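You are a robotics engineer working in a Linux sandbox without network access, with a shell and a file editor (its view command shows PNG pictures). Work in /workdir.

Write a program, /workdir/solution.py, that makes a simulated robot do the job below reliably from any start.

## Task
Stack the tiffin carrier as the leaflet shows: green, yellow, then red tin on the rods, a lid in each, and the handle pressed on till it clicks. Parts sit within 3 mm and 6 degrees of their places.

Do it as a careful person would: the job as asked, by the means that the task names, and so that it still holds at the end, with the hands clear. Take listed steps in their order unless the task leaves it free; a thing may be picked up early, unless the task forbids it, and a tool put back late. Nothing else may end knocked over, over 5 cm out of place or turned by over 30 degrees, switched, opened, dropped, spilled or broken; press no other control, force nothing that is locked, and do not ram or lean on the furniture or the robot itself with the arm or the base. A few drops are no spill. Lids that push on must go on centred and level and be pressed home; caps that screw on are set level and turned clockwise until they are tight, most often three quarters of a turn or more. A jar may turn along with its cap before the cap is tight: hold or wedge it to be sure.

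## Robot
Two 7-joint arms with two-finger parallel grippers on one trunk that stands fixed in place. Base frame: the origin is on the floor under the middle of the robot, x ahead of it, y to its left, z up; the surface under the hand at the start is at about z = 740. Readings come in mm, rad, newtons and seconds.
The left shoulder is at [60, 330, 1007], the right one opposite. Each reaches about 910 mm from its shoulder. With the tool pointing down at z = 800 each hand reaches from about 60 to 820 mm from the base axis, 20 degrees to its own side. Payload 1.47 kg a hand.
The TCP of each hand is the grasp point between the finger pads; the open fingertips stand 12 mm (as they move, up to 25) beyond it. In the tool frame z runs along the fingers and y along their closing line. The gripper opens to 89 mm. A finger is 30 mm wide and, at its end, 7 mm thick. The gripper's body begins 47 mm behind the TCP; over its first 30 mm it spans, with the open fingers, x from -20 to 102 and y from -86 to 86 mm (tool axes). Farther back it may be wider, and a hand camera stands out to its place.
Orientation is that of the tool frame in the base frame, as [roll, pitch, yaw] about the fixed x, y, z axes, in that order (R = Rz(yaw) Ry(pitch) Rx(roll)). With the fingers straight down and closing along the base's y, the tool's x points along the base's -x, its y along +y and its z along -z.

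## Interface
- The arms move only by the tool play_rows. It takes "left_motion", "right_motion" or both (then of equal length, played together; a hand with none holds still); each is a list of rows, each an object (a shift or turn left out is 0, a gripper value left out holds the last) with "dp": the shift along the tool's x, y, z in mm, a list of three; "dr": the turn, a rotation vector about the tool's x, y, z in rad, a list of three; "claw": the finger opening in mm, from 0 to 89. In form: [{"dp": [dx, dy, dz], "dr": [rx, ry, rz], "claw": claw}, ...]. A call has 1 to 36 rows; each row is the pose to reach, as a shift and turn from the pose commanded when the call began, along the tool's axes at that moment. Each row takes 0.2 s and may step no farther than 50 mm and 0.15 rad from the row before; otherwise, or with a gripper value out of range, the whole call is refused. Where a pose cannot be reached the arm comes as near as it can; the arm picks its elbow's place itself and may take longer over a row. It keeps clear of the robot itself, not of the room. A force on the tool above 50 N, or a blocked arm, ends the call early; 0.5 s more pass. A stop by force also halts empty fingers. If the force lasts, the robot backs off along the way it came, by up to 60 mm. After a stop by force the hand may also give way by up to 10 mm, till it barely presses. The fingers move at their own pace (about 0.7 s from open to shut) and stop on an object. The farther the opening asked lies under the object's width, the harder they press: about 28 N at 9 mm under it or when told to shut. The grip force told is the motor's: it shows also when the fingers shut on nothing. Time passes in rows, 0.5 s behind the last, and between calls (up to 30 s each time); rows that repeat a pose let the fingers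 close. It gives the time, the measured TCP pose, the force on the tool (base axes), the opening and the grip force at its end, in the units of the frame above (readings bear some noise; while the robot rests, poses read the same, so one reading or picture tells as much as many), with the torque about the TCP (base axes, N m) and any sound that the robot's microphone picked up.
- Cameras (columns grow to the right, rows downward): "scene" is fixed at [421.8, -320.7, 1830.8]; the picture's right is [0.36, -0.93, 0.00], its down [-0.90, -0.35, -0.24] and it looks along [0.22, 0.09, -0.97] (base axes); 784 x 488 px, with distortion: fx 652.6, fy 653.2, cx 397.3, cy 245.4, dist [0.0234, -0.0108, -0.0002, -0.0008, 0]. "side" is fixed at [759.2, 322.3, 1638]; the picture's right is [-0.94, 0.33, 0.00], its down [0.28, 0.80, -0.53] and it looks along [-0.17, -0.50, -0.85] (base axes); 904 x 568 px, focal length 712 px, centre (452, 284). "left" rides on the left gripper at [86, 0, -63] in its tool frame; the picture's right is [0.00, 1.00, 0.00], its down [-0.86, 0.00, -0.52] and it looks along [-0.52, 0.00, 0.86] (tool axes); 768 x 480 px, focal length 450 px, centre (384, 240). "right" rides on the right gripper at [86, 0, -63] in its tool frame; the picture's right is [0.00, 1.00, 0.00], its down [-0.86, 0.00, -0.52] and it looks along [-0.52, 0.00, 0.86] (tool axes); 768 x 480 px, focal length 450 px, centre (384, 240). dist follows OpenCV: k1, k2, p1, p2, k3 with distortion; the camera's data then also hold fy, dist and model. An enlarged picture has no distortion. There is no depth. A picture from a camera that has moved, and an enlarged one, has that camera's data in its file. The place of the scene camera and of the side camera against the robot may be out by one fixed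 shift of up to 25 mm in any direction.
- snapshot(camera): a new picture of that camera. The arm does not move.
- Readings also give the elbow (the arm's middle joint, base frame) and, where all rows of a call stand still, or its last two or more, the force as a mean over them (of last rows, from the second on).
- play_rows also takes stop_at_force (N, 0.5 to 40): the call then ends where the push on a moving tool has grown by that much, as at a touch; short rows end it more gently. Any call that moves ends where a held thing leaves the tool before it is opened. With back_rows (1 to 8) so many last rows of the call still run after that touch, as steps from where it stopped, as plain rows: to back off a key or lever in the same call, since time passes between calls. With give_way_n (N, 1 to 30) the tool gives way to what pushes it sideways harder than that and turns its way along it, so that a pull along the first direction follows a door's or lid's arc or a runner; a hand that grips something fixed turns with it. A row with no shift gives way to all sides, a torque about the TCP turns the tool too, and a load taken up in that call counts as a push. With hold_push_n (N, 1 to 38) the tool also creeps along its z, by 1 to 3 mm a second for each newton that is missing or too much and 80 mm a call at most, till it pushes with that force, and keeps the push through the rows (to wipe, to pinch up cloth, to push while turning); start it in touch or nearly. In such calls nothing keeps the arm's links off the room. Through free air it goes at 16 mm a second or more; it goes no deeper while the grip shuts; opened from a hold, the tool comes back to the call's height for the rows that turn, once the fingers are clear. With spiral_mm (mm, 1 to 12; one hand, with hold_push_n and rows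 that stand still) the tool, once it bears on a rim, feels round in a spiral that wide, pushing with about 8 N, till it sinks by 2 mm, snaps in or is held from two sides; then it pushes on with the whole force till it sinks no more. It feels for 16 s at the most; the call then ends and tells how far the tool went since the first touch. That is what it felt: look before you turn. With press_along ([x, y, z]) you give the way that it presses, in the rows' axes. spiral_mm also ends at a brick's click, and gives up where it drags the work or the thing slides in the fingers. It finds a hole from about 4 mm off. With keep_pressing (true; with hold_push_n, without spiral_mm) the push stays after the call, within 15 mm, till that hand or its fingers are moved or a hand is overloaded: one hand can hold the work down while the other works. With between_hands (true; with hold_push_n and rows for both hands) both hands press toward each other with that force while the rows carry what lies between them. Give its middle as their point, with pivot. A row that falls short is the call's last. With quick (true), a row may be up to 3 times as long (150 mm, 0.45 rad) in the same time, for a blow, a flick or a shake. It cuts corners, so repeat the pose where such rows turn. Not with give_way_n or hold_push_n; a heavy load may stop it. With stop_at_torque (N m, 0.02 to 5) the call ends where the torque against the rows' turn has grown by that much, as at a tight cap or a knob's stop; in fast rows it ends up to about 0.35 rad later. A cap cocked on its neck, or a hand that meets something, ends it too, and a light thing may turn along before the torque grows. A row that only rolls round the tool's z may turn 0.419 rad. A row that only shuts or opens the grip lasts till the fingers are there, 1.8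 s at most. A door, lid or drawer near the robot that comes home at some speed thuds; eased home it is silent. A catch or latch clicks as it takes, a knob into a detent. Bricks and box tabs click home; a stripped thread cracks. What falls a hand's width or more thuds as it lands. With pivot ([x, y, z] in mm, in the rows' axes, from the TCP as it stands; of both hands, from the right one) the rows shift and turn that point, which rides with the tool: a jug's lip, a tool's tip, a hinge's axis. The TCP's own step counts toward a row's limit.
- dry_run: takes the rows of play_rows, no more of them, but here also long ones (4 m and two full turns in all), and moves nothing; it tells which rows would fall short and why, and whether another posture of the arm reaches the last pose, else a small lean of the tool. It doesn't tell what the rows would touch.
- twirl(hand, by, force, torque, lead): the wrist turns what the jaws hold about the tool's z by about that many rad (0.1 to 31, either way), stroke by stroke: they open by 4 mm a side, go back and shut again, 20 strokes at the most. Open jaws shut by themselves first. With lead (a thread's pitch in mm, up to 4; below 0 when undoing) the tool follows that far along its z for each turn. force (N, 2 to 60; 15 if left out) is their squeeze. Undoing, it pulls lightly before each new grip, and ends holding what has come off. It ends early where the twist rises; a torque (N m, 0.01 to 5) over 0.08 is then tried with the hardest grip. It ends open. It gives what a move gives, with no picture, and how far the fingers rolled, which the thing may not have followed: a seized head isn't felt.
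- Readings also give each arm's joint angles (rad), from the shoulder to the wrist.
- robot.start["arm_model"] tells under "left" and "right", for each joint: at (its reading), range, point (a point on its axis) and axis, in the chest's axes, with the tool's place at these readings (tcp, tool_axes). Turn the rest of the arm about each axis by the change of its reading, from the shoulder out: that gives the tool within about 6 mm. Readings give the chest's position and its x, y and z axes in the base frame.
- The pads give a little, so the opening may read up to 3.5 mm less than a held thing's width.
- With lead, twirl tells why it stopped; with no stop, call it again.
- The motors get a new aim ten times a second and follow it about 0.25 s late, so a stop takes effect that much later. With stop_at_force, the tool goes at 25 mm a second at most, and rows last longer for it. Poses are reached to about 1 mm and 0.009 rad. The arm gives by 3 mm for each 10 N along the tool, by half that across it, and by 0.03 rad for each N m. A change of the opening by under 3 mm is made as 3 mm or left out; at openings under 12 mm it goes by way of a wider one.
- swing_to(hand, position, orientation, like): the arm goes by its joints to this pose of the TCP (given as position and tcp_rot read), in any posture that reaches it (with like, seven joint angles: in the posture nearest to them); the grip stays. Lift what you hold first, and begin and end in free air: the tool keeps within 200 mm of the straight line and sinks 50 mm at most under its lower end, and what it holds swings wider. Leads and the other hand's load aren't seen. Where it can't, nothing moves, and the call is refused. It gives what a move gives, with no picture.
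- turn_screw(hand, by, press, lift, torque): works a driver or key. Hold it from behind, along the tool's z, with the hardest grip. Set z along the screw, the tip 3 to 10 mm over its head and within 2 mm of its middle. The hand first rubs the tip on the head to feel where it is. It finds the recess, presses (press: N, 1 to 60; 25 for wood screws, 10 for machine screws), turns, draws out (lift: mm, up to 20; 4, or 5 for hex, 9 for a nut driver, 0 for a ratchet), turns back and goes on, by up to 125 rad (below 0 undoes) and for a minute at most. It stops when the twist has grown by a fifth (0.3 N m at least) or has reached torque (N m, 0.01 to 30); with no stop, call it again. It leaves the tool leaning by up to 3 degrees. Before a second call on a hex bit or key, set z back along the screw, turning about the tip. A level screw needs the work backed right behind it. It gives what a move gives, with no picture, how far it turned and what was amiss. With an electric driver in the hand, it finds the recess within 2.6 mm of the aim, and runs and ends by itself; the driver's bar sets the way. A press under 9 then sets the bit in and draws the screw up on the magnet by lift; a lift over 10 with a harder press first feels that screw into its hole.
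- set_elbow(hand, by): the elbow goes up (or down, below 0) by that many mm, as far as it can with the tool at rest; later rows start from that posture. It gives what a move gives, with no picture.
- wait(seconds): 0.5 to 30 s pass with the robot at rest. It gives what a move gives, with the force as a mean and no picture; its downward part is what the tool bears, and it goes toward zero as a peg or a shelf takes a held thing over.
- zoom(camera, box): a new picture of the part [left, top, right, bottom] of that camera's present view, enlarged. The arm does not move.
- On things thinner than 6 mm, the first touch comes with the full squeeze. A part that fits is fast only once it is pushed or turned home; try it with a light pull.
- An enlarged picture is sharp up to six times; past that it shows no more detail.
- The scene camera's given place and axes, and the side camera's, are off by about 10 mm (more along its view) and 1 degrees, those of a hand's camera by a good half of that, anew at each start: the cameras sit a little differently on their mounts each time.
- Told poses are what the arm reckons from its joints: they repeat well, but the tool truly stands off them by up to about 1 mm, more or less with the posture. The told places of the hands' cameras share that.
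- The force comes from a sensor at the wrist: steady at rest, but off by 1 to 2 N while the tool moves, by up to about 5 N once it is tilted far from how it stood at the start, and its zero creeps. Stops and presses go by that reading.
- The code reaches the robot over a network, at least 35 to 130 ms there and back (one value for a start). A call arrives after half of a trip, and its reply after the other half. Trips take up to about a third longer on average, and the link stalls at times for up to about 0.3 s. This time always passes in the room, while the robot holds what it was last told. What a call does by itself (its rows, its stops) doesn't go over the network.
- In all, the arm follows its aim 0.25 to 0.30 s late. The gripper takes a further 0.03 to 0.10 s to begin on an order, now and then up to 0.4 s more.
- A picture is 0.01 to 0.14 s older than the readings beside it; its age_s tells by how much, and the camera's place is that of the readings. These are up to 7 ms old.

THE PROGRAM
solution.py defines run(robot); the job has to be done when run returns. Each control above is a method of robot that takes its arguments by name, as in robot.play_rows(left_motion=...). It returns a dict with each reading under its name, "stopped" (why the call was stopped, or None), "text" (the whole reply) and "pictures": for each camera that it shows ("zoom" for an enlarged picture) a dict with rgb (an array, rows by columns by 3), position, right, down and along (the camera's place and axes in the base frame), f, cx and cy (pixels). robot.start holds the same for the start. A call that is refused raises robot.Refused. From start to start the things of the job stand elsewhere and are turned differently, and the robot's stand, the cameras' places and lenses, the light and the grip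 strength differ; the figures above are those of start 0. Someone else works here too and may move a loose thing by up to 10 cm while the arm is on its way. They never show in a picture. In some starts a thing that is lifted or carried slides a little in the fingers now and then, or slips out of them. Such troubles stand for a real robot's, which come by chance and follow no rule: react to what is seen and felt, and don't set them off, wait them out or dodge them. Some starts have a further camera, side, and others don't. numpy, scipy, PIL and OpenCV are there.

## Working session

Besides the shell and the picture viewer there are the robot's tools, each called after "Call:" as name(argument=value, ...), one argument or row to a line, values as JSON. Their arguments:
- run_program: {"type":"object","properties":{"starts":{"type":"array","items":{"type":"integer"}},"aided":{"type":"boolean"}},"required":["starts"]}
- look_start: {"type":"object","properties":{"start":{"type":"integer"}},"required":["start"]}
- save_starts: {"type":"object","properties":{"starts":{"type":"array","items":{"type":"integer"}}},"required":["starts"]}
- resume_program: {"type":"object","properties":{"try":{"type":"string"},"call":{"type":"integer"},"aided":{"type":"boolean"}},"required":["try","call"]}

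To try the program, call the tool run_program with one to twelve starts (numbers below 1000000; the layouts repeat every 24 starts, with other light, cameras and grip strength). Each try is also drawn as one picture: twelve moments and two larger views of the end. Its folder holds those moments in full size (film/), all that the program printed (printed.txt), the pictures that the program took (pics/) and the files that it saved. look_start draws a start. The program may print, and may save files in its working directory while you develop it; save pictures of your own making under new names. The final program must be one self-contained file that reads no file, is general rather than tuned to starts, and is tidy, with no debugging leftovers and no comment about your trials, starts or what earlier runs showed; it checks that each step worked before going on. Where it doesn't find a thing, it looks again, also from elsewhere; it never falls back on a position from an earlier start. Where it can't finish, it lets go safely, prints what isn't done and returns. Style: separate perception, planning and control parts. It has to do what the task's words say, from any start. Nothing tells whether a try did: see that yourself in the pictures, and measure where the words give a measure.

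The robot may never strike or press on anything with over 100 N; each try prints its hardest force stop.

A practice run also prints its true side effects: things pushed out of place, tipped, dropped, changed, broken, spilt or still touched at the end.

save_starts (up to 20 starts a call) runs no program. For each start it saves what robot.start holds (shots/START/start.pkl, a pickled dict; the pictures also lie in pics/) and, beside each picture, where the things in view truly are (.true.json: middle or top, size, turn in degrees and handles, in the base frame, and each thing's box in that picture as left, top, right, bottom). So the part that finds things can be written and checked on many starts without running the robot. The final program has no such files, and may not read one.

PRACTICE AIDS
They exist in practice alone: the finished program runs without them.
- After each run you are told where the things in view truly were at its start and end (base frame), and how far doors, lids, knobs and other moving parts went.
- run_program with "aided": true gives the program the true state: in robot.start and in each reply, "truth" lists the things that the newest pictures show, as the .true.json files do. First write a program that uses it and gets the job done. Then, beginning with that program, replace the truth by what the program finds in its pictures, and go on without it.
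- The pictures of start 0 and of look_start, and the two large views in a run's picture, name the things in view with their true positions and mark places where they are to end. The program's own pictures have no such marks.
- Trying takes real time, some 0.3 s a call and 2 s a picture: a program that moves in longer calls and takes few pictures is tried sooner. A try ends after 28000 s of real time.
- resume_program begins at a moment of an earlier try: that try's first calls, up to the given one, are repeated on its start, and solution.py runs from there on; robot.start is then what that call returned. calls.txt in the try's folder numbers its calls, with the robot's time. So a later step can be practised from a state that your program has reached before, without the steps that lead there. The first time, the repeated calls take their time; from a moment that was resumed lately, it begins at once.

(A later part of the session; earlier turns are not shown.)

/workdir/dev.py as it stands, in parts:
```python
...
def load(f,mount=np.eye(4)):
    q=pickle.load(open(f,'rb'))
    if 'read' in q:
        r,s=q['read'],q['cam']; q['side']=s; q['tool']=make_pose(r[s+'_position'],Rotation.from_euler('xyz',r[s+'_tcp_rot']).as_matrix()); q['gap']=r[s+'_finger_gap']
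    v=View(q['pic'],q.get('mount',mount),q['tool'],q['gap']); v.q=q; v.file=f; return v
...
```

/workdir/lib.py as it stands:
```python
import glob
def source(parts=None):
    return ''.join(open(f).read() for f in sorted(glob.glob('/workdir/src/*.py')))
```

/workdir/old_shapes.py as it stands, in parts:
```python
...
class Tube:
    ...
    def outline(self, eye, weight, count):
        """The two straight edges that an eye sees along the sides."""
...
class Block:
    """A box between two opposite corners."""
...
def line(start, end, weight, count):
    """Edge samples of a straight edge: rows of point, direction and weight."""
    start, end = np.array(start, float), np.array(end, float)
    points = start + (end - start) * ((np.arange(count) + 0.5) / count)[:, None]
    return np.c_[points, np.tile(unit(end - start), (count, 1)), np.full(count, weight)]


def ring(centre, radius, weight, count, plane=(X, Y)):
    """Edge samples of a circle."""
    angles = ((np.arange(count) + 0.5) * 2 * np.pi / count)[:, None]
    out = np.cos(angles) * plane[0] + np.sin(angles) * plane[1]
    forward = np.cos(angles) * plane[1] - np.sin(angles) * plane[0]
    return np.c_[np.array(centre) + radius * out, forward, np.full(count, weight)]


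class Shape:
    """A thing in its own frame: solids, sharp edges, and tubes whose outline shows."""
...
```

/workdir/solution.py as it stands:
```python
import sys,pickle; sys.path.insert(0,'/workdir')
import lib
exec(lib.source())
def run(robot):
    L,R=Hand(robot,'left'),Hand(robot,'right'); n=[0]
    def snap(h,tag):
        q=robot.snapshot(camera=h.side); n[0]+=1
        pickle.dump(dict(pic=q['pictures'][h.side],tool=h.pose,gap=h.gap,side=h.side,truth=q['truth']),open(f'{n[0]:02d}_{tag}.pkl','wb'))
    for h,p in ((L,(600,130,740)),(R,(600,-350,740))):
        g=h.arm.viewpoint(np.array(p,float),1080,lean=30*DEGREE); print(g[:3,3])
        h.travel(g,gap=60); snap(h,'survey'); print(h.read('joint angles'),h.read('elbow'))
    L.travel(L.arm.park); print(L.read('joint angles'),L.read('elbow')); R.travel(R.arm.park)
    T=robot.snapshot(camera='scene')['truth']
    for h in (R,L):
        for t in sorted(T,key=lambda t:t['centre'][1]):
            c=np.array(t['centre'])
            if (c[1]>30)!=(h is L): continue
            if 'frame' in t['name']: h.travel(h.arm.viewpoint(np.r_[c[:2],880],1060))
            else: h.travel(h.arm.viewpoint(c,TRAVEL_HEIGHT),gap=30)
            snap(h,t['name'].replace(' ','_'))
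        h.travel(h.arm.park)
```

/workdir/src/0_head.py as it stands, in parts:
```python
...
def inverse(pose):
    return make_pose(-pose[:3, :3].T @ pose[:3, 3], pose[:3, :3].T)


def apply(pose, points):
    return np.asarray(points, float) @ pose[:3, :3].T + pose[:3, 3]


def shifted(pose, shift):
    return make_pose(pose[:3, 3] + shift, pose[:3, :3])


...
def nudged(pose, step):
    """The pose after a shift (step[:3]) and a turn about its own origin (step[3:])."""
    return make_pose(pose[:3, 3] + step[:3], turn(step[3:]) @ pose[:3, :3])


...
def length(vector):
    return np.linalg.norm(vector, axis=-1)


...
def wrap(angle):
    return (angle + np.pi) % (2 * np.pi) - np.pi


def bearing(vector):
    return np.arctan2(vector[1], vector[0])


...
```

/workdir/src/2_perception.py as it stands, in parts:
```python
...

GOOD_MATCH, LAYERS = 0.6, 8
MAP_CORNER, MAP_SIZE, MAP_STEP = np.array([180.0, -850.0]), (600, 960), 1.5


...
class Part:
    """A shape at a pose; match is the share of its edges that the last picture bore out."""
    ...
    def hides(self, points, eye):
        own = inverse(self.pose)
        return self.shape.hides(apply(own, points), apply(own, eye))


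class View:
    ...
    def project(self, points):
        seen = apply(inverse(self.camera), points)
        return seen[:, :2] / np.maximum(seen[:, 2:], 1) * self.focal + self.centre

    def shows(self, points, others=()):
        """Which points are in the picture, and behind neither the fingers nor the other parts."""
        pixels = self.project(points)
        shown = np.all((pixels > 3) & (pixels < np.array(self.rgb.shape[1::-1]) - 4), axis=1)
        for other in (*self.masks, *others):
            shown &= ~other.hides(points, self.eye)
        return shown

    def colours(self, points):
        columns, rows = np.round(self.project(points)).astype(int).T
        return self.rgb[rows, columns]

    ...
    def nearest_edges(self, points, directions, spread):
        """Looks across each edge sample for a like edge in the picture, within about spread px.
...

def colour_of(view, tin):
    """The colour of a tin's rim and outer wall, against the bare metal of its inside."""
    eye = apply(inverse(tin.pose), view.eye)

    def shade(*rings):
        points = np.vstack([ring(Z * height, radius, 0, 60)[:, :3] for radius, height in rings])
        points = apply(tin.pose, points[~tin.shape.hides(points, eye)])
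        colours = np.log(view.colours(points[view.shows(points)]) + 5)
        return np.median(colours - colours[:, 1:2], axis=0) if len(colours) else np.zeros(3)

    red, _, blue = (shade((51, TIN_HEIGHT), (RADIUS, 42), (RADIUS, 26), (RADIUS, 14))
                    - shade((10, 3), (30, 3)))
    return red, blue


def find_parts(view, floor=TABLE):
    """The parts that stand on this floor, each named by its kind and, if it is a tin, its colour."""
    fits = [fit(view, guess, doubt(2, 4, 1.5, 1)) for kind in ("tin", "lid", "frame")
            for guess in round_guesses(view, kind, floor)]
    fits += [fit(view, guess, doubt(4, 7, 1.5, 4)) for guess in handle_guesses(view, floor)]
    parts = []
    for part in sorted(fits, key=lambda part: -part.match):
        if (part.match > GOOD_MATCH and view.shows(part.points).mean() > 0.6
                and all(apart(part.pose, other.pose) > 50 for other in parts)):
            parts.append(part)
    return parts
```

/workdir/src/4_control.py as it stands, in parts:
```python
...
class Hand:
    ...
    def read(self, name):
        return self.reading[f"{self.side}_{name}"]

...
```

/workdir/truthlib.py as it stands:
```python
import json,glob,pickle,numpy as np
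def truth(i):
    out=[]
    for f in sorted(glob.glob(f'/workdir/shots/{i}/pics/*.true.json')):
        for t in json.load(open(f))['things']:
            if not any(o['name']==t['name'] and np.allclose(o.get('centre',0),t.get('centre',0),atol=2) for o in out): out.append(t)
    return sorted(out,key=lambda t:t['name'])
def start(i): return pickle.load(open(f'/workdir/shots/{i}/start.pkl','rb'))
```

View /workdir/pics/m.png

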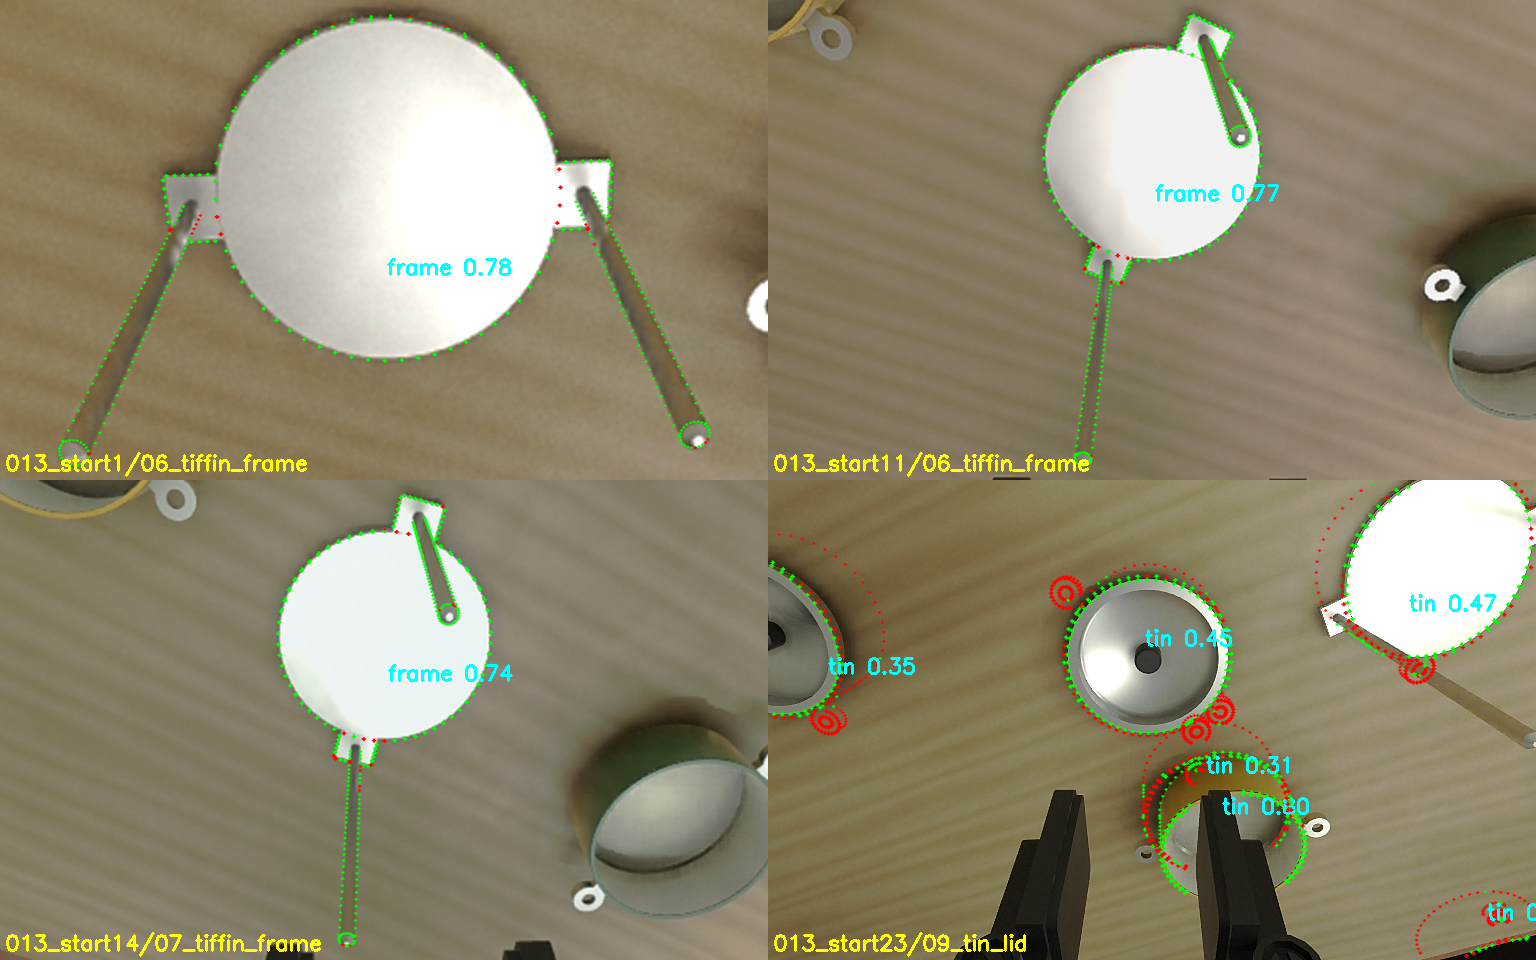

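```bash
cd /workdir && cat >> dev.py <<'E'
def ld(f,M={}):
    if not M: M.update(pickle.load(open('/workdir/fmounts.pkl','rb')))
    v=load(f); return load(f,M[f.rsplit('/',1)[0],v.q['side']])
E
cat > t_x.py <<'E'
from dev import *
R=pickle.load(open('det.pkl','rb')); O=[o for r in R for o in r[0]]
C={}
for o in O:
    if o[1]!='tin': continue
    v=ld(o[0]); tin=Part('tin',SHAPES['tin'],o[5]); eye=apply(inverse(tin.pose),v.eye)
    def shade(*rings):
        points = np.vstack([ring(Z * height, radius, 0, 60)[:, :3] for radius, height in rings])
        points = apply(tin.pose, points[~tin.shape.hides(points, eye)])
        c = np.log(v.colours(points[v.shows(points)]) + 10)
        return (c-c[:,1:2])[:,::2]
    r=shade((50.7, TIN_HEIGHT),(51.1,TIN_HEIGHT)); w=np.median(shade((10,3),(30,3),(45,3)),0)
    a=np.median(r,0)-w; b=np.median(r,0)
    C.setdefault(o[9],[]).append([bearing(-a)/DEGREE,length(a),*a,bearing(-b)/DEGREE,*b])
for k,c in C.items(): c=np.array(c); print(k,c.min(0),c.mean(0),c.max(0),sep='\n  ')
def shape(d):
    tab_x, tab_y, top = d['tx'],d['ty'],d['h']
    solids = [upright_tube(0, 0, top, d['R']), Block((-tab_x, -tab_y, 0), (tab_x, tab_y, top))]
    edges = [ring(Z * top, d['R'], SHARP, 60), ring(0 * Z, d['R'], FAINT, 60)]
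    outlines = []
    for end in (-1, 1):
        rod = upright_tube(end * d['X'], top, d['H'] - 3, d['r'])
        solids.append(rod)
        outlines.append((rod, FAINT, 36))
        edges += [ring(rod.end, rod.radius, FAINT, 24),
                  line((end * tab_x, -tab_y, top), (end * tab_x, tab_y, top), SHARP, 8)]
        edges += [line((end * d['R'], y, top), (end * tab_x, y, top), SHARP, 6) for y in (-tab_y, tab_y)]
    return Shape(solids, edges, outlines)
D=dict(tx=72,ty=11,h=5,R=56,X=63.5,H=174,r=3.)
F=[[ld(o[0]),shifted(o[5],Z*(740-o[5][2,3]))] for o in O if o[1]=='frame' and o[8]>.7]; keys=list(D); print(len(F))
def pts(d,pose,eye):
    s=shape(d); e=apply(inverse(pose),eye); E=np.vstack([s.edges]+[t.outline(e,*h) for t,*h in s.outlines]); return E,s.hides(E[:,:3],e)
for sig in (2.5,2,2,1.5,1.5,1.2,1,1,.8,.8,.8,.8,.8):
    N=len(keys)+6*len(F); A=np.zeros((N,N)); b=np.zeros(N); W=[]
    for k,(v,P) in enumerate(F):
        E,h=pts(D,P,v.eye); m=~h&v.shows(apply(P,E[:,:3])); E=E[m]; Q=apply(P,E[:,:3]); uv=v.project(Q); n,d,w=v.nearest_edges(Q,E[:,3:6]@P[:3,:3].T,sig); W.append(w.mean()); w=w*E[:,6]
        J=np.zeros((len(E),N)); f=lambda Q:((v.project(Q)-uv)*n).sum(1)/1e-4
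        for j,key in enumerate(keys): J[:,j]=f(apply(P,pts({**D,key:D[key]+1e-4},P,v.eye)[0][m,:3]))
        o=len(keys)+6*k
        for j in range(6): J[:,o+j]=f(apply(nudged(P,1e-4*np.eye(6)[j]),E[:,:3]))
        A+=J.T@(J*w[:,None]); b+=J.T@(w*d); A[o+2,o+2]+=5; b[o+2]+=5*(740-P[2,3])
    A+=np.eye(N)*.01; x=np.linalg.solve(A,b)
    for j,key in enumerate(keys): D[key]+=x[j]
    for k in range(len(F)): F[k][1]=nudged(F[k][1],x[len(keys)+6*k:][:6])
print({k:round(float(x),2) for k,x in D.items()},np.mean(W)); print(np.array([f[1][2,3] for f in F]))
E
time OMP_NUM_THREADS=1 python t_x.py; cat shots/0/pics/000_scene.true.json | python -c "
import json,sys
for t in json.load(sys.stdin)['things']: print(t)" | cut -c1-330
```

```text
yellow tin
  [ 99.2    0.1    0.07  -0.6  101.4    0.09  -0.74]
  [109.43   0.39   0.11  -0.37 108.89   0.15  -0.48]
  [140.15   0.61   0.15  -0.07 124.55   0.21  -0.14]
green tin
  [ 0.46  0.05 -0.35 -0.19 32.19 -0.31 -0.31]
  [26.41  0.21 -0.18 -0.1  52.3  -0.15 -0.2 ]
  [45.19  0.39 -0.04 -0.   75.82 -0.03 -0.1 ]
red tin
  [-179.87    0.19    0.19   -0.1   153.81    0.22   -0.22]
  [-29.52   0.32   0.32  -0.01 163.56   0.35  -0.11]
  [179.93   0.44   0.43   0.04 171.4    0.47  -0.05]
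23
{'tx': 72.33, 'ty': 10.7, 'h': 0.08, 'R': 55.98, 'X': 64.04, 'H': 173.09, 'r': 2.87} 0.9159320134834346
[740.25 741.7  739.95 740.09 739.54 739.83 739.62 740.32 739.5  739.83 740.34 740.16 740.28 740.   739.94 740.21 739.98 740.02 739.96 739.29 740.34 739.77 739.55]
{'name': 'tiffin frame', 'centre': [567.0, -147.0, 827.0], 'size': [144.0, 112.0, 174.0], 'yaw': 6.0, 'tilt': 0, 'foot_top_z': [740.0, 914.0], 'box': [287, 230, 355, 338]}
{'name': 'green tin', 'centre': [442.0, -379.0, 764.0], 'size': [145.0, 104.0, 48.0], 'yaw': 65.0, 'tilt': 0, 'foot_top_z': [740.0, 788.0], 'box': [423, 388, 462, 416]}
{'name': 'tin lid', 'centre': [669.0, 89.0, 748.0], 'size': [104.0, 104.0, 17.0], 'yaw': -75.0, 'tilt': 0, 'foot_top_z': [740.0, 757.0], 'box': [184, 160, 246, 218]}
{'name': 'yellow tin', 'centre': [529.0, 29.0, 764.0], 'size': [145.0, 104.0, 48.0], 'yaw': 85.0, 'tilt': 0, 'foot_top_z': [740.0, 788.0], 'box': [169, 240, 250, 309]}
{'name': 'tin lid', 'centre': [701.0, -405.0, 748.0], 'size': [104.0, 104.0, 17.0], 'yaw': -1.0, 'tilt': 0, 'foot_top_z': [740.0, 757.0], 'box': [464, 243, 527, 304]}
{'name': 'red tin', 'centre': [830.0, -571.0, 764.0], 'size': [145.0, 104.0, 48.0], 'yaw': 104.0, 'tilt': 0, 'foot_top_z': [740.0, 788.0], 'box': [573, 202, 662, 270]}
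{'name': 'tin lid', 'centre': [747.0, -100.0, 748.0], 'size': [104.0, 104.0, 17.0], 'yaw': -110.0, 'tilt': 0, 'foot_top_z': [740.0, 757.0], 'box': [305, 157, 366, 214]}
{'name': 'tiffin handle', 'centre': [739.0, -223.0, 750.0], 'size': [145.0, 24.0, 48.0], 'yaw': -169.0, 'tilt': 96, 'foot_top_z': [735.0, 764.0], 'box': [384, 177, 422, 259]}
real	0m7.253s
user	0m6.771s
sys	0m0.450s
```

```bash
cd /workdir && python - <<'E'
s=open('t_x.py').read()
s=s[:s.index('C={}')]+s[s.index('def shape(d)'):]
s=s.replace("d['h']","5").replace("h=5,","").replace("ring(0 * Z, d['R'], FAINT, 60)","ring(0 * Z, d['R0'], FAINT, 60)").replace("R=56,","R=55.3,R0=56,")
open('t_x2.py','w').write(s)
open('t_x3.py','w').write(s.replace("d['H']","174").replace("H=174,",""))
E
OMP_NUM_THREADS=1 python t_x2.py;OMP_NUM_THREADS=1 python t_x3.py
```

```text
23
{'tx': 71.42, 'ty': 10.56, 'R': 55.26, 'R0': 54.87, 'X': 63.33, 'H': 175.48, 'r': 2.84} 0.8892068766688876
[740.33 740.99 739.91 740.26 739.52 739.9  739.65 740.37 739.52 740.08 740.26 739.87 740.23 740.18 739.93 739.79 740.03 740.   739.99 739.39 740.41 739.77 739.62]
23
{'tx': 71.5, 'ty': 10.56, 'R': 55.29, 'R0': 54.88, 'X': 63.62, 'r': 2.84} 0.8874947075130808
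[740.35 741.4  739.9  740.27 739.66 739.87 739.8  740.37 739.67 740.04 740.39 740.19 740.24 740.12 740.03 739.77 740.02 740.01 740.01 739.5  740.44 739.79 739.7 ]
```

```bash
cd /workdir && python - <<'E'
s=open('src/1_shapes.py').read()
s=s.replace("63.5, 174.0, 56.0, 5.0","63.6, 174.0, 55.3, 5.0").replace("72.0, 11.0, BASE_HEIGHT","71.5, 10.6, BASE_HEIGHT").replace("ROD_HEIGHT - 3, 3.0)","ROD_HEIGHT - 3, 2.9)")
open('src/1_shapes.py','w').write(s)
s=open('src/2_perception.py').read()
old=s[s.index('def colour_of('):s.index('def find_parts(')]
new='''def colour_of(view, tin):
    """The colour of a tin's rim, with the bare metal of its floor taken for grey."""

    def tints(height, *radii):
        points = np.vstack([ring(Z * height, radius, 0, 60)[:, :3] for radius in radii])
        points = apply(tin.pose, points)
        colours = np.log(view.colours(points[view.shows(points, [tin])]) + 10)
        return colours[:, ::2] - colours[:, 1:2] if len(colours) else np.zeros((1, 2))

    rim = tints(TIN_HEIGHT, 50.7, 51.1) - np.median(tints(3, 10, 30, 45), axis=0)
    hue = bearing(rim[length(rim) >= np.median(length(rim))].mean(0))
    return wrap(hue+np.pi/2)/DEGREE-90, 0


'''
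s=s.replace(old,new)
open('src/2_perception.py','w').write(s)
E
time OMP_NUM_THREADS=1 python t_det.py
```

```text
green tin 36 median 0.9 [(0.75, 'start18/03_red_tin'), (0.76, 'start14/03_red_tin'), (0.78, 'start16/07_tiffin_frame'), (0.78, 'start18/07_tiffin_frame')]
   err mean [ 0.46  0.75 -0.89 -0.06 -0.13 -0.06] sd [1.75 1.16 1.68 0.38 0.27 0.3 ] max [7.29 5.68 7.23 1.04 0.76 0.91]
   colour [-179.32    0.  ] [-152.19    0.  ] [-139.09    0.  ]
yellow tin 38 median 0.92 [(0.0, 'start14/01_survey'), (0.0, 'start23/09_tin_lid'), (0.83, 'start19/07_tiffin_frame'), (0.86, 'start11/10_tin_lid')]
   err mean [ 0.6  -0.03 -0.34 -0.01 -0.12  0.13] sd [1.2  1.45 1.36 0.41 0.33 0.25] max [4.57 4.3  6.16 1.67 1.05 0.56]
   colour [-81.05   0.  ] [-73.36   0.  ] [-49.72   0.  ]
red tin 27 median 0.92 [(0.8, 'start20/04_tin_lid'), (0.83, 'start1/06_tiffin_frame'), (0.84, 'start4/05_tiffin_frame'), (0.85, 'start1/02_survey')]
   err mean [ 0.53  0.42 -1.13 -0.27 -0.16 -0.03] sd [1.36 1.21 1.48 0.41 0.31 0.31] max [4.09 3.96 6.63 1.05 1.07 0.79]
   colour [-12.56   0.  ] [-3.19  0.  ] [9.58 0.  ]
tin lid 82 median 0.9 [(0.84, 'start18/06_tiffin_handle'), (0.85, 'start20/07_tiffin_handle'), (0.86, 'start19/06_tiffin_handle'), (0.86, 'start4/01_survey')]
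   err mean [ 0.9   0.19  0.36  0.   -0.07 -0.08] sd [0.99 0.96 0.99 0.   0.3  0.28] max [4.21 2.43 5.35 0.   1.23 0.82]
tiffin frame 18 median 0.88 [(0.84, 'start11/02_survey'), (0.84, 'start16/02_survey'), (0.85, 'start1/02_survey'), (0.86, 'start18/07_tiffin_frame')]
   err mean [ 0.85 -0.07  0.13  0.01 -0.17 -0.11] sd [1.18 1.1  1.38 0.29 0.27 0.39] max [3.6  2.16 4.68 0.62 0.88 0.97]
tiffin handle 20 median 0.81 [(0.72, 'start20/07_tiffin_handle'), (0.76, 'start14/06_tiffin_handle'), (0.76, 'start18/06_tiffin_handle'), (0.77, 'start14/04_tin_lid')]
   err mean [ 0.41  0.27 -0.92 -0.04  6.06 -6.69] sd [ 0.72  0.97  0.69  0.4  37.75 20.2 ] max [ 1.79  2.22  1.82  0.62 56.95 56.88]
FALSE tin 4 [(0.7, 'start14/01_survey', 0.7, 741.0, 2.0, -69.0), (0.64, 'start1/03_red_tin', 0.6, 740.0, 2.0, -88.0), (0.62, 'start14/10_tin_lid', 0.7, 741.0, 2.0, -68.0), (0.61, 'start11/07_tiffin_handle', 0.8, 735.0, 3.0, -63.0)]
FALSE lid 0 []
FALSE frame 0 []
FALSE handle 0 []
real	1m19.719s
user	2m33.908s
sys	0m2.368s
```

```bash
cd /workdir && python - <<'E'
s=open('src/2_perception.py').read()
s=s.replace("    return wrap(hue+np.pi/2)/DEGREE-90, 0\n","    return min(HUES, key=lambda colour: abs(wrap(hue - HUES[colour])))\n")
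s=s.replace("GOOD_MATCH, LAYERS = 0.6, 8\n","GOOD_MATCH, LAYERS = 0.6, 8\nHUES = {\"green\": -155 * DEGREE, \"yellow\": -65 * DEGREE, \"red\": 0.0}\n")
s=s.replace("""            parts.append(part)
    return parts""","""            if part.kind == "tin":
                part.name = f"{colour_of(view, part)} tin"
            parts.append(part)
    return parts""")
open('src/2_perception.py','w').write(s)
E
cat runs/012_start13/solution.py; head -c 6000 runs/012_start13/printed.txt; python - <<'E'
from truthlib import *
s=start(0); 
for j in s['arm_model']['right']['joints'] if 'joints' in s['arm_model']['right'] else [s['arm_model']['right']]: print(j)
E
```

```text
import sys; sys.path.insert(0,'/workdir')
from ctl import *
def run(robot):
    L,R=hands(robot)
    L.move(tool_pose([380,300,1000],0))
    def at(p,yaw,a,depth=20):
        T=tool_pose(p,yaw,(a,0)); return shifted(T,-depth*T[:3,2])
    while True:
        t=R.truth('tiffin handle')['tiffin handle']
        if t['tilt']<10: break
        H=make_pose(t['centre'],turn(Z*d(t['yaw']))@turn(X*d(96)))
        g=apply(H,[0,0,16]); yaw=wrap(d(t['yaw']),np.pi); side=1 if abs(t['yaw'])>90 else -1
        R.move(at(g+[0,0,230],yaw,0),gap=28); R.move(at(g+[0,0,40],yaw,-d(6)*side)); R.snap('h_pre'); R.truth('tiffin handle')
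        R.feel([0,0,-46],4,2); R.shift([0,0,.5]); R.grip(0); R.snap('h_grip'); R.truth('tiffin handle')
        if R.shift([0,0,80])['stopped']: continue
        R.snap('h_up'); R.truth('tiffin handle')
        if R.move(at([690,-330,850],0,0))['stopped']: continue
        if R.move(at([500,-480,850],d(-19),0))['stopped']: continue
        if R.move(at([500,-480,830],d(-19),d(72)*side))['stopped']: continue
        R.snap('h_roll'); R.snap('h_roll_side','side'); R.truth('tiffin handle'); print(R.get('joint angles'),R.get('elbow'))
        R.shift([0,0,-30]); R.feel([0,0,-26],4,2); R.snap('h_set');  R.snap('h_set_side','side'); R.snap('h_set_scene','scene'); R.truth('tiffin handle')
        R.grip(24); R.snap('h_open'); R.truth('tiffin handle')
        R.shift(-55*unit(R.aim[:3,2]*[1,1,.5]),speed=50); R.snap('h_back'); R.truth('tiffin handle')
        R.shift([0,0,100]); R.move(at([500,-480,900],d(-19),0)); R.elbow()
    yaw=wrap(d(t['yaw']),np.pi); g=np.array(t['centre'])+[0,0,16]
    R.move(at(g+[0,0,50],yaw,0,8),gap=34); R.snap('u_pre'); R.feel([0,0,-50],5); R.grip(0); R.snap('u_grip')
    R.to_z(1000); t=R.truth('tiffin frame','tiffin handle')['tiffin frame']; F=np.array([*t['centre'][:2],0]); FY=wrap(d(t['yaw']),np.pi)
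    R.move(at(F+[0,0,992],FY,0,8)); R.snap('u_high'); R.move(at(F+[0,0,914+46],FY,0,8)); R.snap('u_hover'); R.truth('tiffin frame','tiffin handle')
    for k in range(10):
        r=R.feel([0,0,-4],5 if k<4 else 38,1); R.truth('tiffin frame','tiffin handle')
    R.snap('u_on'); R.snap('u_on_side','side')
    R.grip(34); R.to_z(1020); R.snap('u_after'); R.truth('tiffin frame','tiffin handle')
l 4.3 [397.4, 252.0, 1032.2] err [-0.5, 0.3, 0.6, -3.0, -0.7, -2.0] F [0.1, 0.2, 0.1] gap 88.9 0.0  
l 8.5 [380.0, 300.2, 999.9] err [0.0, 0.2, -0.1, 1.6, -5.0, -2.0] F [-0.1, -0.1, 0.1] gap 88.9 0.1  
   TRUTH tiffin handle [704.0, -98.0, 750.0] -156.0 96 [735.0, 764.0]
r 15.9 [693.8, -83.6, 998.3] err [-3.7, -0.1, -0.0, 2.7, -2.1, 17.1] F [0.1, 0.0, 0.0] gap 27.6 0.1  ['right hand out of reach, approached as far as the arm can: row 33 (row 33: the arm is stretched; short by 3.0 mm and 0.017 rad)']
r 18.3 [697.3, -82.2, 807.7] err [0.6, -0.6, -0.5, 1.9, 0.9, 0.1] F [0.1, -0.2, 0.0] gap 27.6 0.1  
   TRUTH tiffin handle [704.0, -98.0, 750.0] -156.0 96 [735.0, 764.0]
r 23.8 [697.0, -82.1, 768.1] err [-0.0, -0.2, 6.1, 2.0, 1.3, 0.1] F [0.0, 0.0, 0.6] gap 28.0 0.1 stopped in row 23 (right hand): the force on the tool changed by as much as was asked; the commanded pose now lies on the row's line, as far along as the tool got 
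r 25.1 [696.9, -82.1, 768.1] err [-0.1, 0.0, -0.5, 0.0, 0.0, 0.0] F [-0.3, 0.1, 0.4] gap 28.0 0.1  
r 26.1 [697.3, -83.0, 768.1] err [0.4, -0.9, -0.2, 0.0, 0.0, 0.0] F [-0.6, -0.1, 0.5] gap 16.1 27.4  
   TRUTH tiffin handle [705.0, -101.0, 750.0] -156.0 96 [735.0, 764.0]
r 28.1 [697.3, -82.4, 848.4] err [0.2, 0.0, 0.1, -0.0, -0.0, -2.0] F [0.0, 0.0, -0.9] gap 16.1 27.9  
   TRUTH tiffin handle [705.0, -100.0, 830.0] -156.0 96 [816.0, 845.0]
r 31.1 [689.7, -330.1, 871.3] err [-0.3, -0.1, 1.3, -5.6, -2.0, 2.0] F [0.0, -0.2, -0.7] gap 16.1 27.7  
r 34.0 [499.7, -480.1, 870.0] err [-0.3, -0.1, 0.0, -0.9, 2.4, 1.6] F [-0.3, -0.3, -0.7] gap 16.1 28.3  
r 37.9 [493.7, -497.8, 836.5] err [-0.1, 0.2, 0.3, -0.7, -1.9, -3.4] F [0.2, -0.6, -0.8] gap 16.1 27.8  
   TRUTH tiffin handle [497.0, -487.0, 814.0] 161.0 19 [787.0, 841.0]
[-0.33, 0.768, -0.609, 1.831, 1.244, 1.873, -1.147] [272.0, -435.1, 1188.0]
r 39.7 [493.5, -497.6, 806.1] err [-0.2, 0.3, -0.2, -2.3, -1.1, -3.0] F [0.6, -0.4, -0.6] gap 16.1 27.3  
r 42.8 [494.2, -497.6, 789.1] err [0.6, 0.2, 8.8, 3.5, 3.4, -0.7] F [0.8, -0.6, 0.6] gap 16.1 27.8 stopped in row 12 (right hand): the force on the tool changed by as much as was asked; the commanded pose now lies on the row's line, as far along as the tool got 
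   TRUTH tiffin handle [498.0, -487.0, 767.0] 161.0 19 [740.0, 793.0]
r 44.5 [494.2, -497.5, 789.0] err [0.0, 0.1, -0.1, -5.5, -6.6, -0.0] F [0.5, -0.5, -0.7] gap 24.1 0.4  
   TRUTH tiffin handle [496.0, -493.0, 765.0] 161.0 3 [740.0, 790.0]
r 47.0 [476.2, -548.7, 797.4] err [-0.3, 0.2, -0.5, -2.7, -3.3, 0.0] F [0.3, -0.2, -0.5] gap 24.1 0.3  
   TRUTH tiffin handle [478.0, -543.0, 773.0] 160.0 1 [748.0, 798.0]
r 49.1 [475.8, -549.0, 897.6] err [-0.6, -0.2, -0.1, -3.5, -0.5, -1.9] F [0.5, -0.4, -0.9] gap 24.1 0.4  
r 52.9 [499.9, -479.8, 920.1] err [-0.1, 0.2, 0.1, 0.5, -3.4, 1.6] F [0.1, -0.3, 0.0] gap 23.4 0.2  
elbow [123.0, -339.9, 1297.8] [0.513, 0.051, -0.853, 2.143, 0.049, 0.962, -0.037] [-0.214 -0.246 -0.03   0.001 -0.003  0.001]
   TRUTH tiffin handle [474.0, -515.0, 750.0] 162.0 96 [735.0, 764.0]
r 55.6 [479.1, -500.4, 998.4] err [0.2, -0.5, 0.1, -0.9, 2.4, 0.2] F [0.8, -0.1, 0.4] gap 27.6 0.0  
r 58.2 [478.6, -498.6, 807.7] err [-1.0, -0.7, -0.5, 2.3, 3.5, -1.8] F [-0.1, -0.3, 0.1] gap 27.6 0.1  
   TRUTH tiffin handle [474.0, -515.0, 750.0] 162.0 96 [735.0, 764.0]
r 63.5 [479.3, -498.7, 770.3] err [-0.1, -0.7, 8.2, 2.2, 2.7, -1.6] F [-0.3, -0.1, 0.4] gap 27.6 0.0 stopped in row 22 (right hand): the force on the tool changed by as much as was asked; the commanded pose now lies on the row's line, as far along as the tool got 
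r 64.8 [479.4, -498.7, 770.3] err [0.1, 0.0, -0.5, 0.0, -0.0, 0.0] F [0.0, -0.2, 0.1] gap 27.6 0.0  
r 66.0 [479.4, -498.7, 770.2] err [0.0, 0.0, -0.3, 2.5, -1.9, -0.0] F [-0.2, -0.1, 0.0] gap 4.9 27.0  
   TRUTH tiffin handle [472.0, -522.0, 754.0] 162.0 84 [740.0, 769.0]
r 67.9 [479.2, -497.7, 851.6] err [-0.2, 1.0, 1.2, -0.2, -0.6, -0.0] F [0.2, 0.0, -0.9] gap 4.9 26.6  
   TRUTH tiffin handle [473.0, -521.0, 835.0] 162.0 84 [821.0, 850.0]
r 71.3 [689.7, -328.9, 869.4] err [-0.3, 1.1, -0.6, -1.6, -9.0, 3.0] F [0.3, -0.3, -1.0] gap 4.9 26.3  
r 74.1 [499.6, -479.8, 870.4] err [-0.4, 0.2, 0.4, -2.7, 3.1, -0.4] F [0.3, -0.1, -0.9] gap 4.9 26.4  
r 78.0 [493.8, -498.6, 836.0] err [-0.0, -0.6, -0.2, -2.6, -1.2, 5.6] F [0.7, -0.4, -1.2] gap 4.9 26.6  
   TRUTH tiffin handle [498.0, -488.0, 808.0] 161.0 162 [781.0, 835.0]
[-0.414, 0.738, -0.506, 1.826, 1.192, 1.82, -1.131] [260.9, -445.9, 1193.1]
r 79.8 [493.5, -497.8, 805.7] err [-0.3, 0.3, -0.5, -2.3, -1.0, 4.8] F [0.5, -0.3, -0.7] gap 4.9 26.1  
r 82.6 [493.7, -497.9, 791.3] err [-0.1, 0.2, 11.2, -2.1, -0.9, 4.3] F [0.5, -0.3, 0.2] gap 5.2 26.9 stopped in row 11 (right hand): the force on the tool changed by as much as was asked; the commanded pose now lies on the row's line, as far along as the tool got 
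   TRUTH tiffin handle [498.0, -488.0, 763.0] 161.0 162 [736.0, 790.0]
r 84.1 [493.7, -497.9, 791.3] err [0.0, 0.0, 0.0, 0.6, 1.9, -0.0] F [0.6, -0.5, 0.0] gap 24.1 0.0  
   TRUTH tiffin handle [504.0, -468.0, 750.0] 159.0 96 [735.0, 764.0]
r 86.7 [475.9, -549.0, 800.3] err [-0.4, 0.3, 0.1, 0.3, 0.9, 0.0] F [0.6, -0.3, -0.1] gap 24.1 0.0  
   TRUTH tiffin handle [504.0, -468.0, 750.0] 159.0 96 [735.0, 764.0]
r 88.8 [476.1, -548.6, 899.8] err [-0.1, 0.6, -0.4, -0.7, 1.0, -0.8] F [0.4, -0.6, 0.1] gap 24.1 0.0  
r 92.6 [500.1, -480.3, 920.1] err [0.1, -0.3, 0.1, 4.0, 0.7, -1.4] F [0.2, -0.2, 0.0] gap 24.1 0.1  
elbow [123.0, -343.9, 1298.1] [0.262, 0.047, -0.599, 2.136, 0.037, 0.97, -0.024] [-0.146 -0.365 -0.051  0.005  0.002 -0.003]
   TRUTH tiffin handle [504.0, -468.0, 750.0] 159.0 96 [735.0, 764.0]
r 95.3 [509.6, -453.1, 998.9] err [-0.1, 0.0, 0.6, -2.3, -4.5, -1.5] F [0.3, 0.0, -0.2] gap 28.0 0.1  
r 97.8 [511.2, -451.9, 808.3] err [0.7, -0.7, 0.1, 4.0, 1.7, -3.5] F [0.1, -0.2, -0.1] gap 28.0 0.0  
   TRUTH tiffin handle [504.0, -468.0, 750.0] 159.0 96 [735.0, 764.0]
r 103.0 [510.3, -451.2, 770.1] err [-0.3, 0.1, 7.9, 3.7, 1.7, -2.7] {'at': [1.22924, -0.49218, -0.98419, 2.14815, -0.42185, 1.3076, -2.718], 'range': [[-3.05433, 3.05433], [-2.02458, 2.05949], [-3.05433, 3.05433], [-0.05236, 3.15905], [-3.05433, 3.05433], [-1.65806, 3.10669], [-3.05433, 3.05433]], 'point': [[60.0, -330.0, 0.0], [60.0, -330.0, 0.0], [13.6, -460.5, 258.2], [63.4, -451.0, 271.9], [394.9, -337.1, 250.6], [394.9, -337.1, 250.6], [464.2, -306.2, 153.4]], 'axis': [[0.0, 0.0, 1.0], [-0.9423, 0.3349, 0.0], [-0.1583, -0.4453, 0.8813], [-0.2758, 0.8769, 0.3936], [0.8808, 0.3945, -0.2618], [-0.4092, 0.9124, -0.0017], [-0.0009, -0.0022, -1.0]], 'slides': [False, False, False, False, False, False, False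], 'tcp': [464.0, -306.6, 3.6], 'tool_axes': [[-1.0, 0.002, 0.0009], [0.002, 1.0, -0.0022], [-0.0009, -0.0022, -1.0]]}
```

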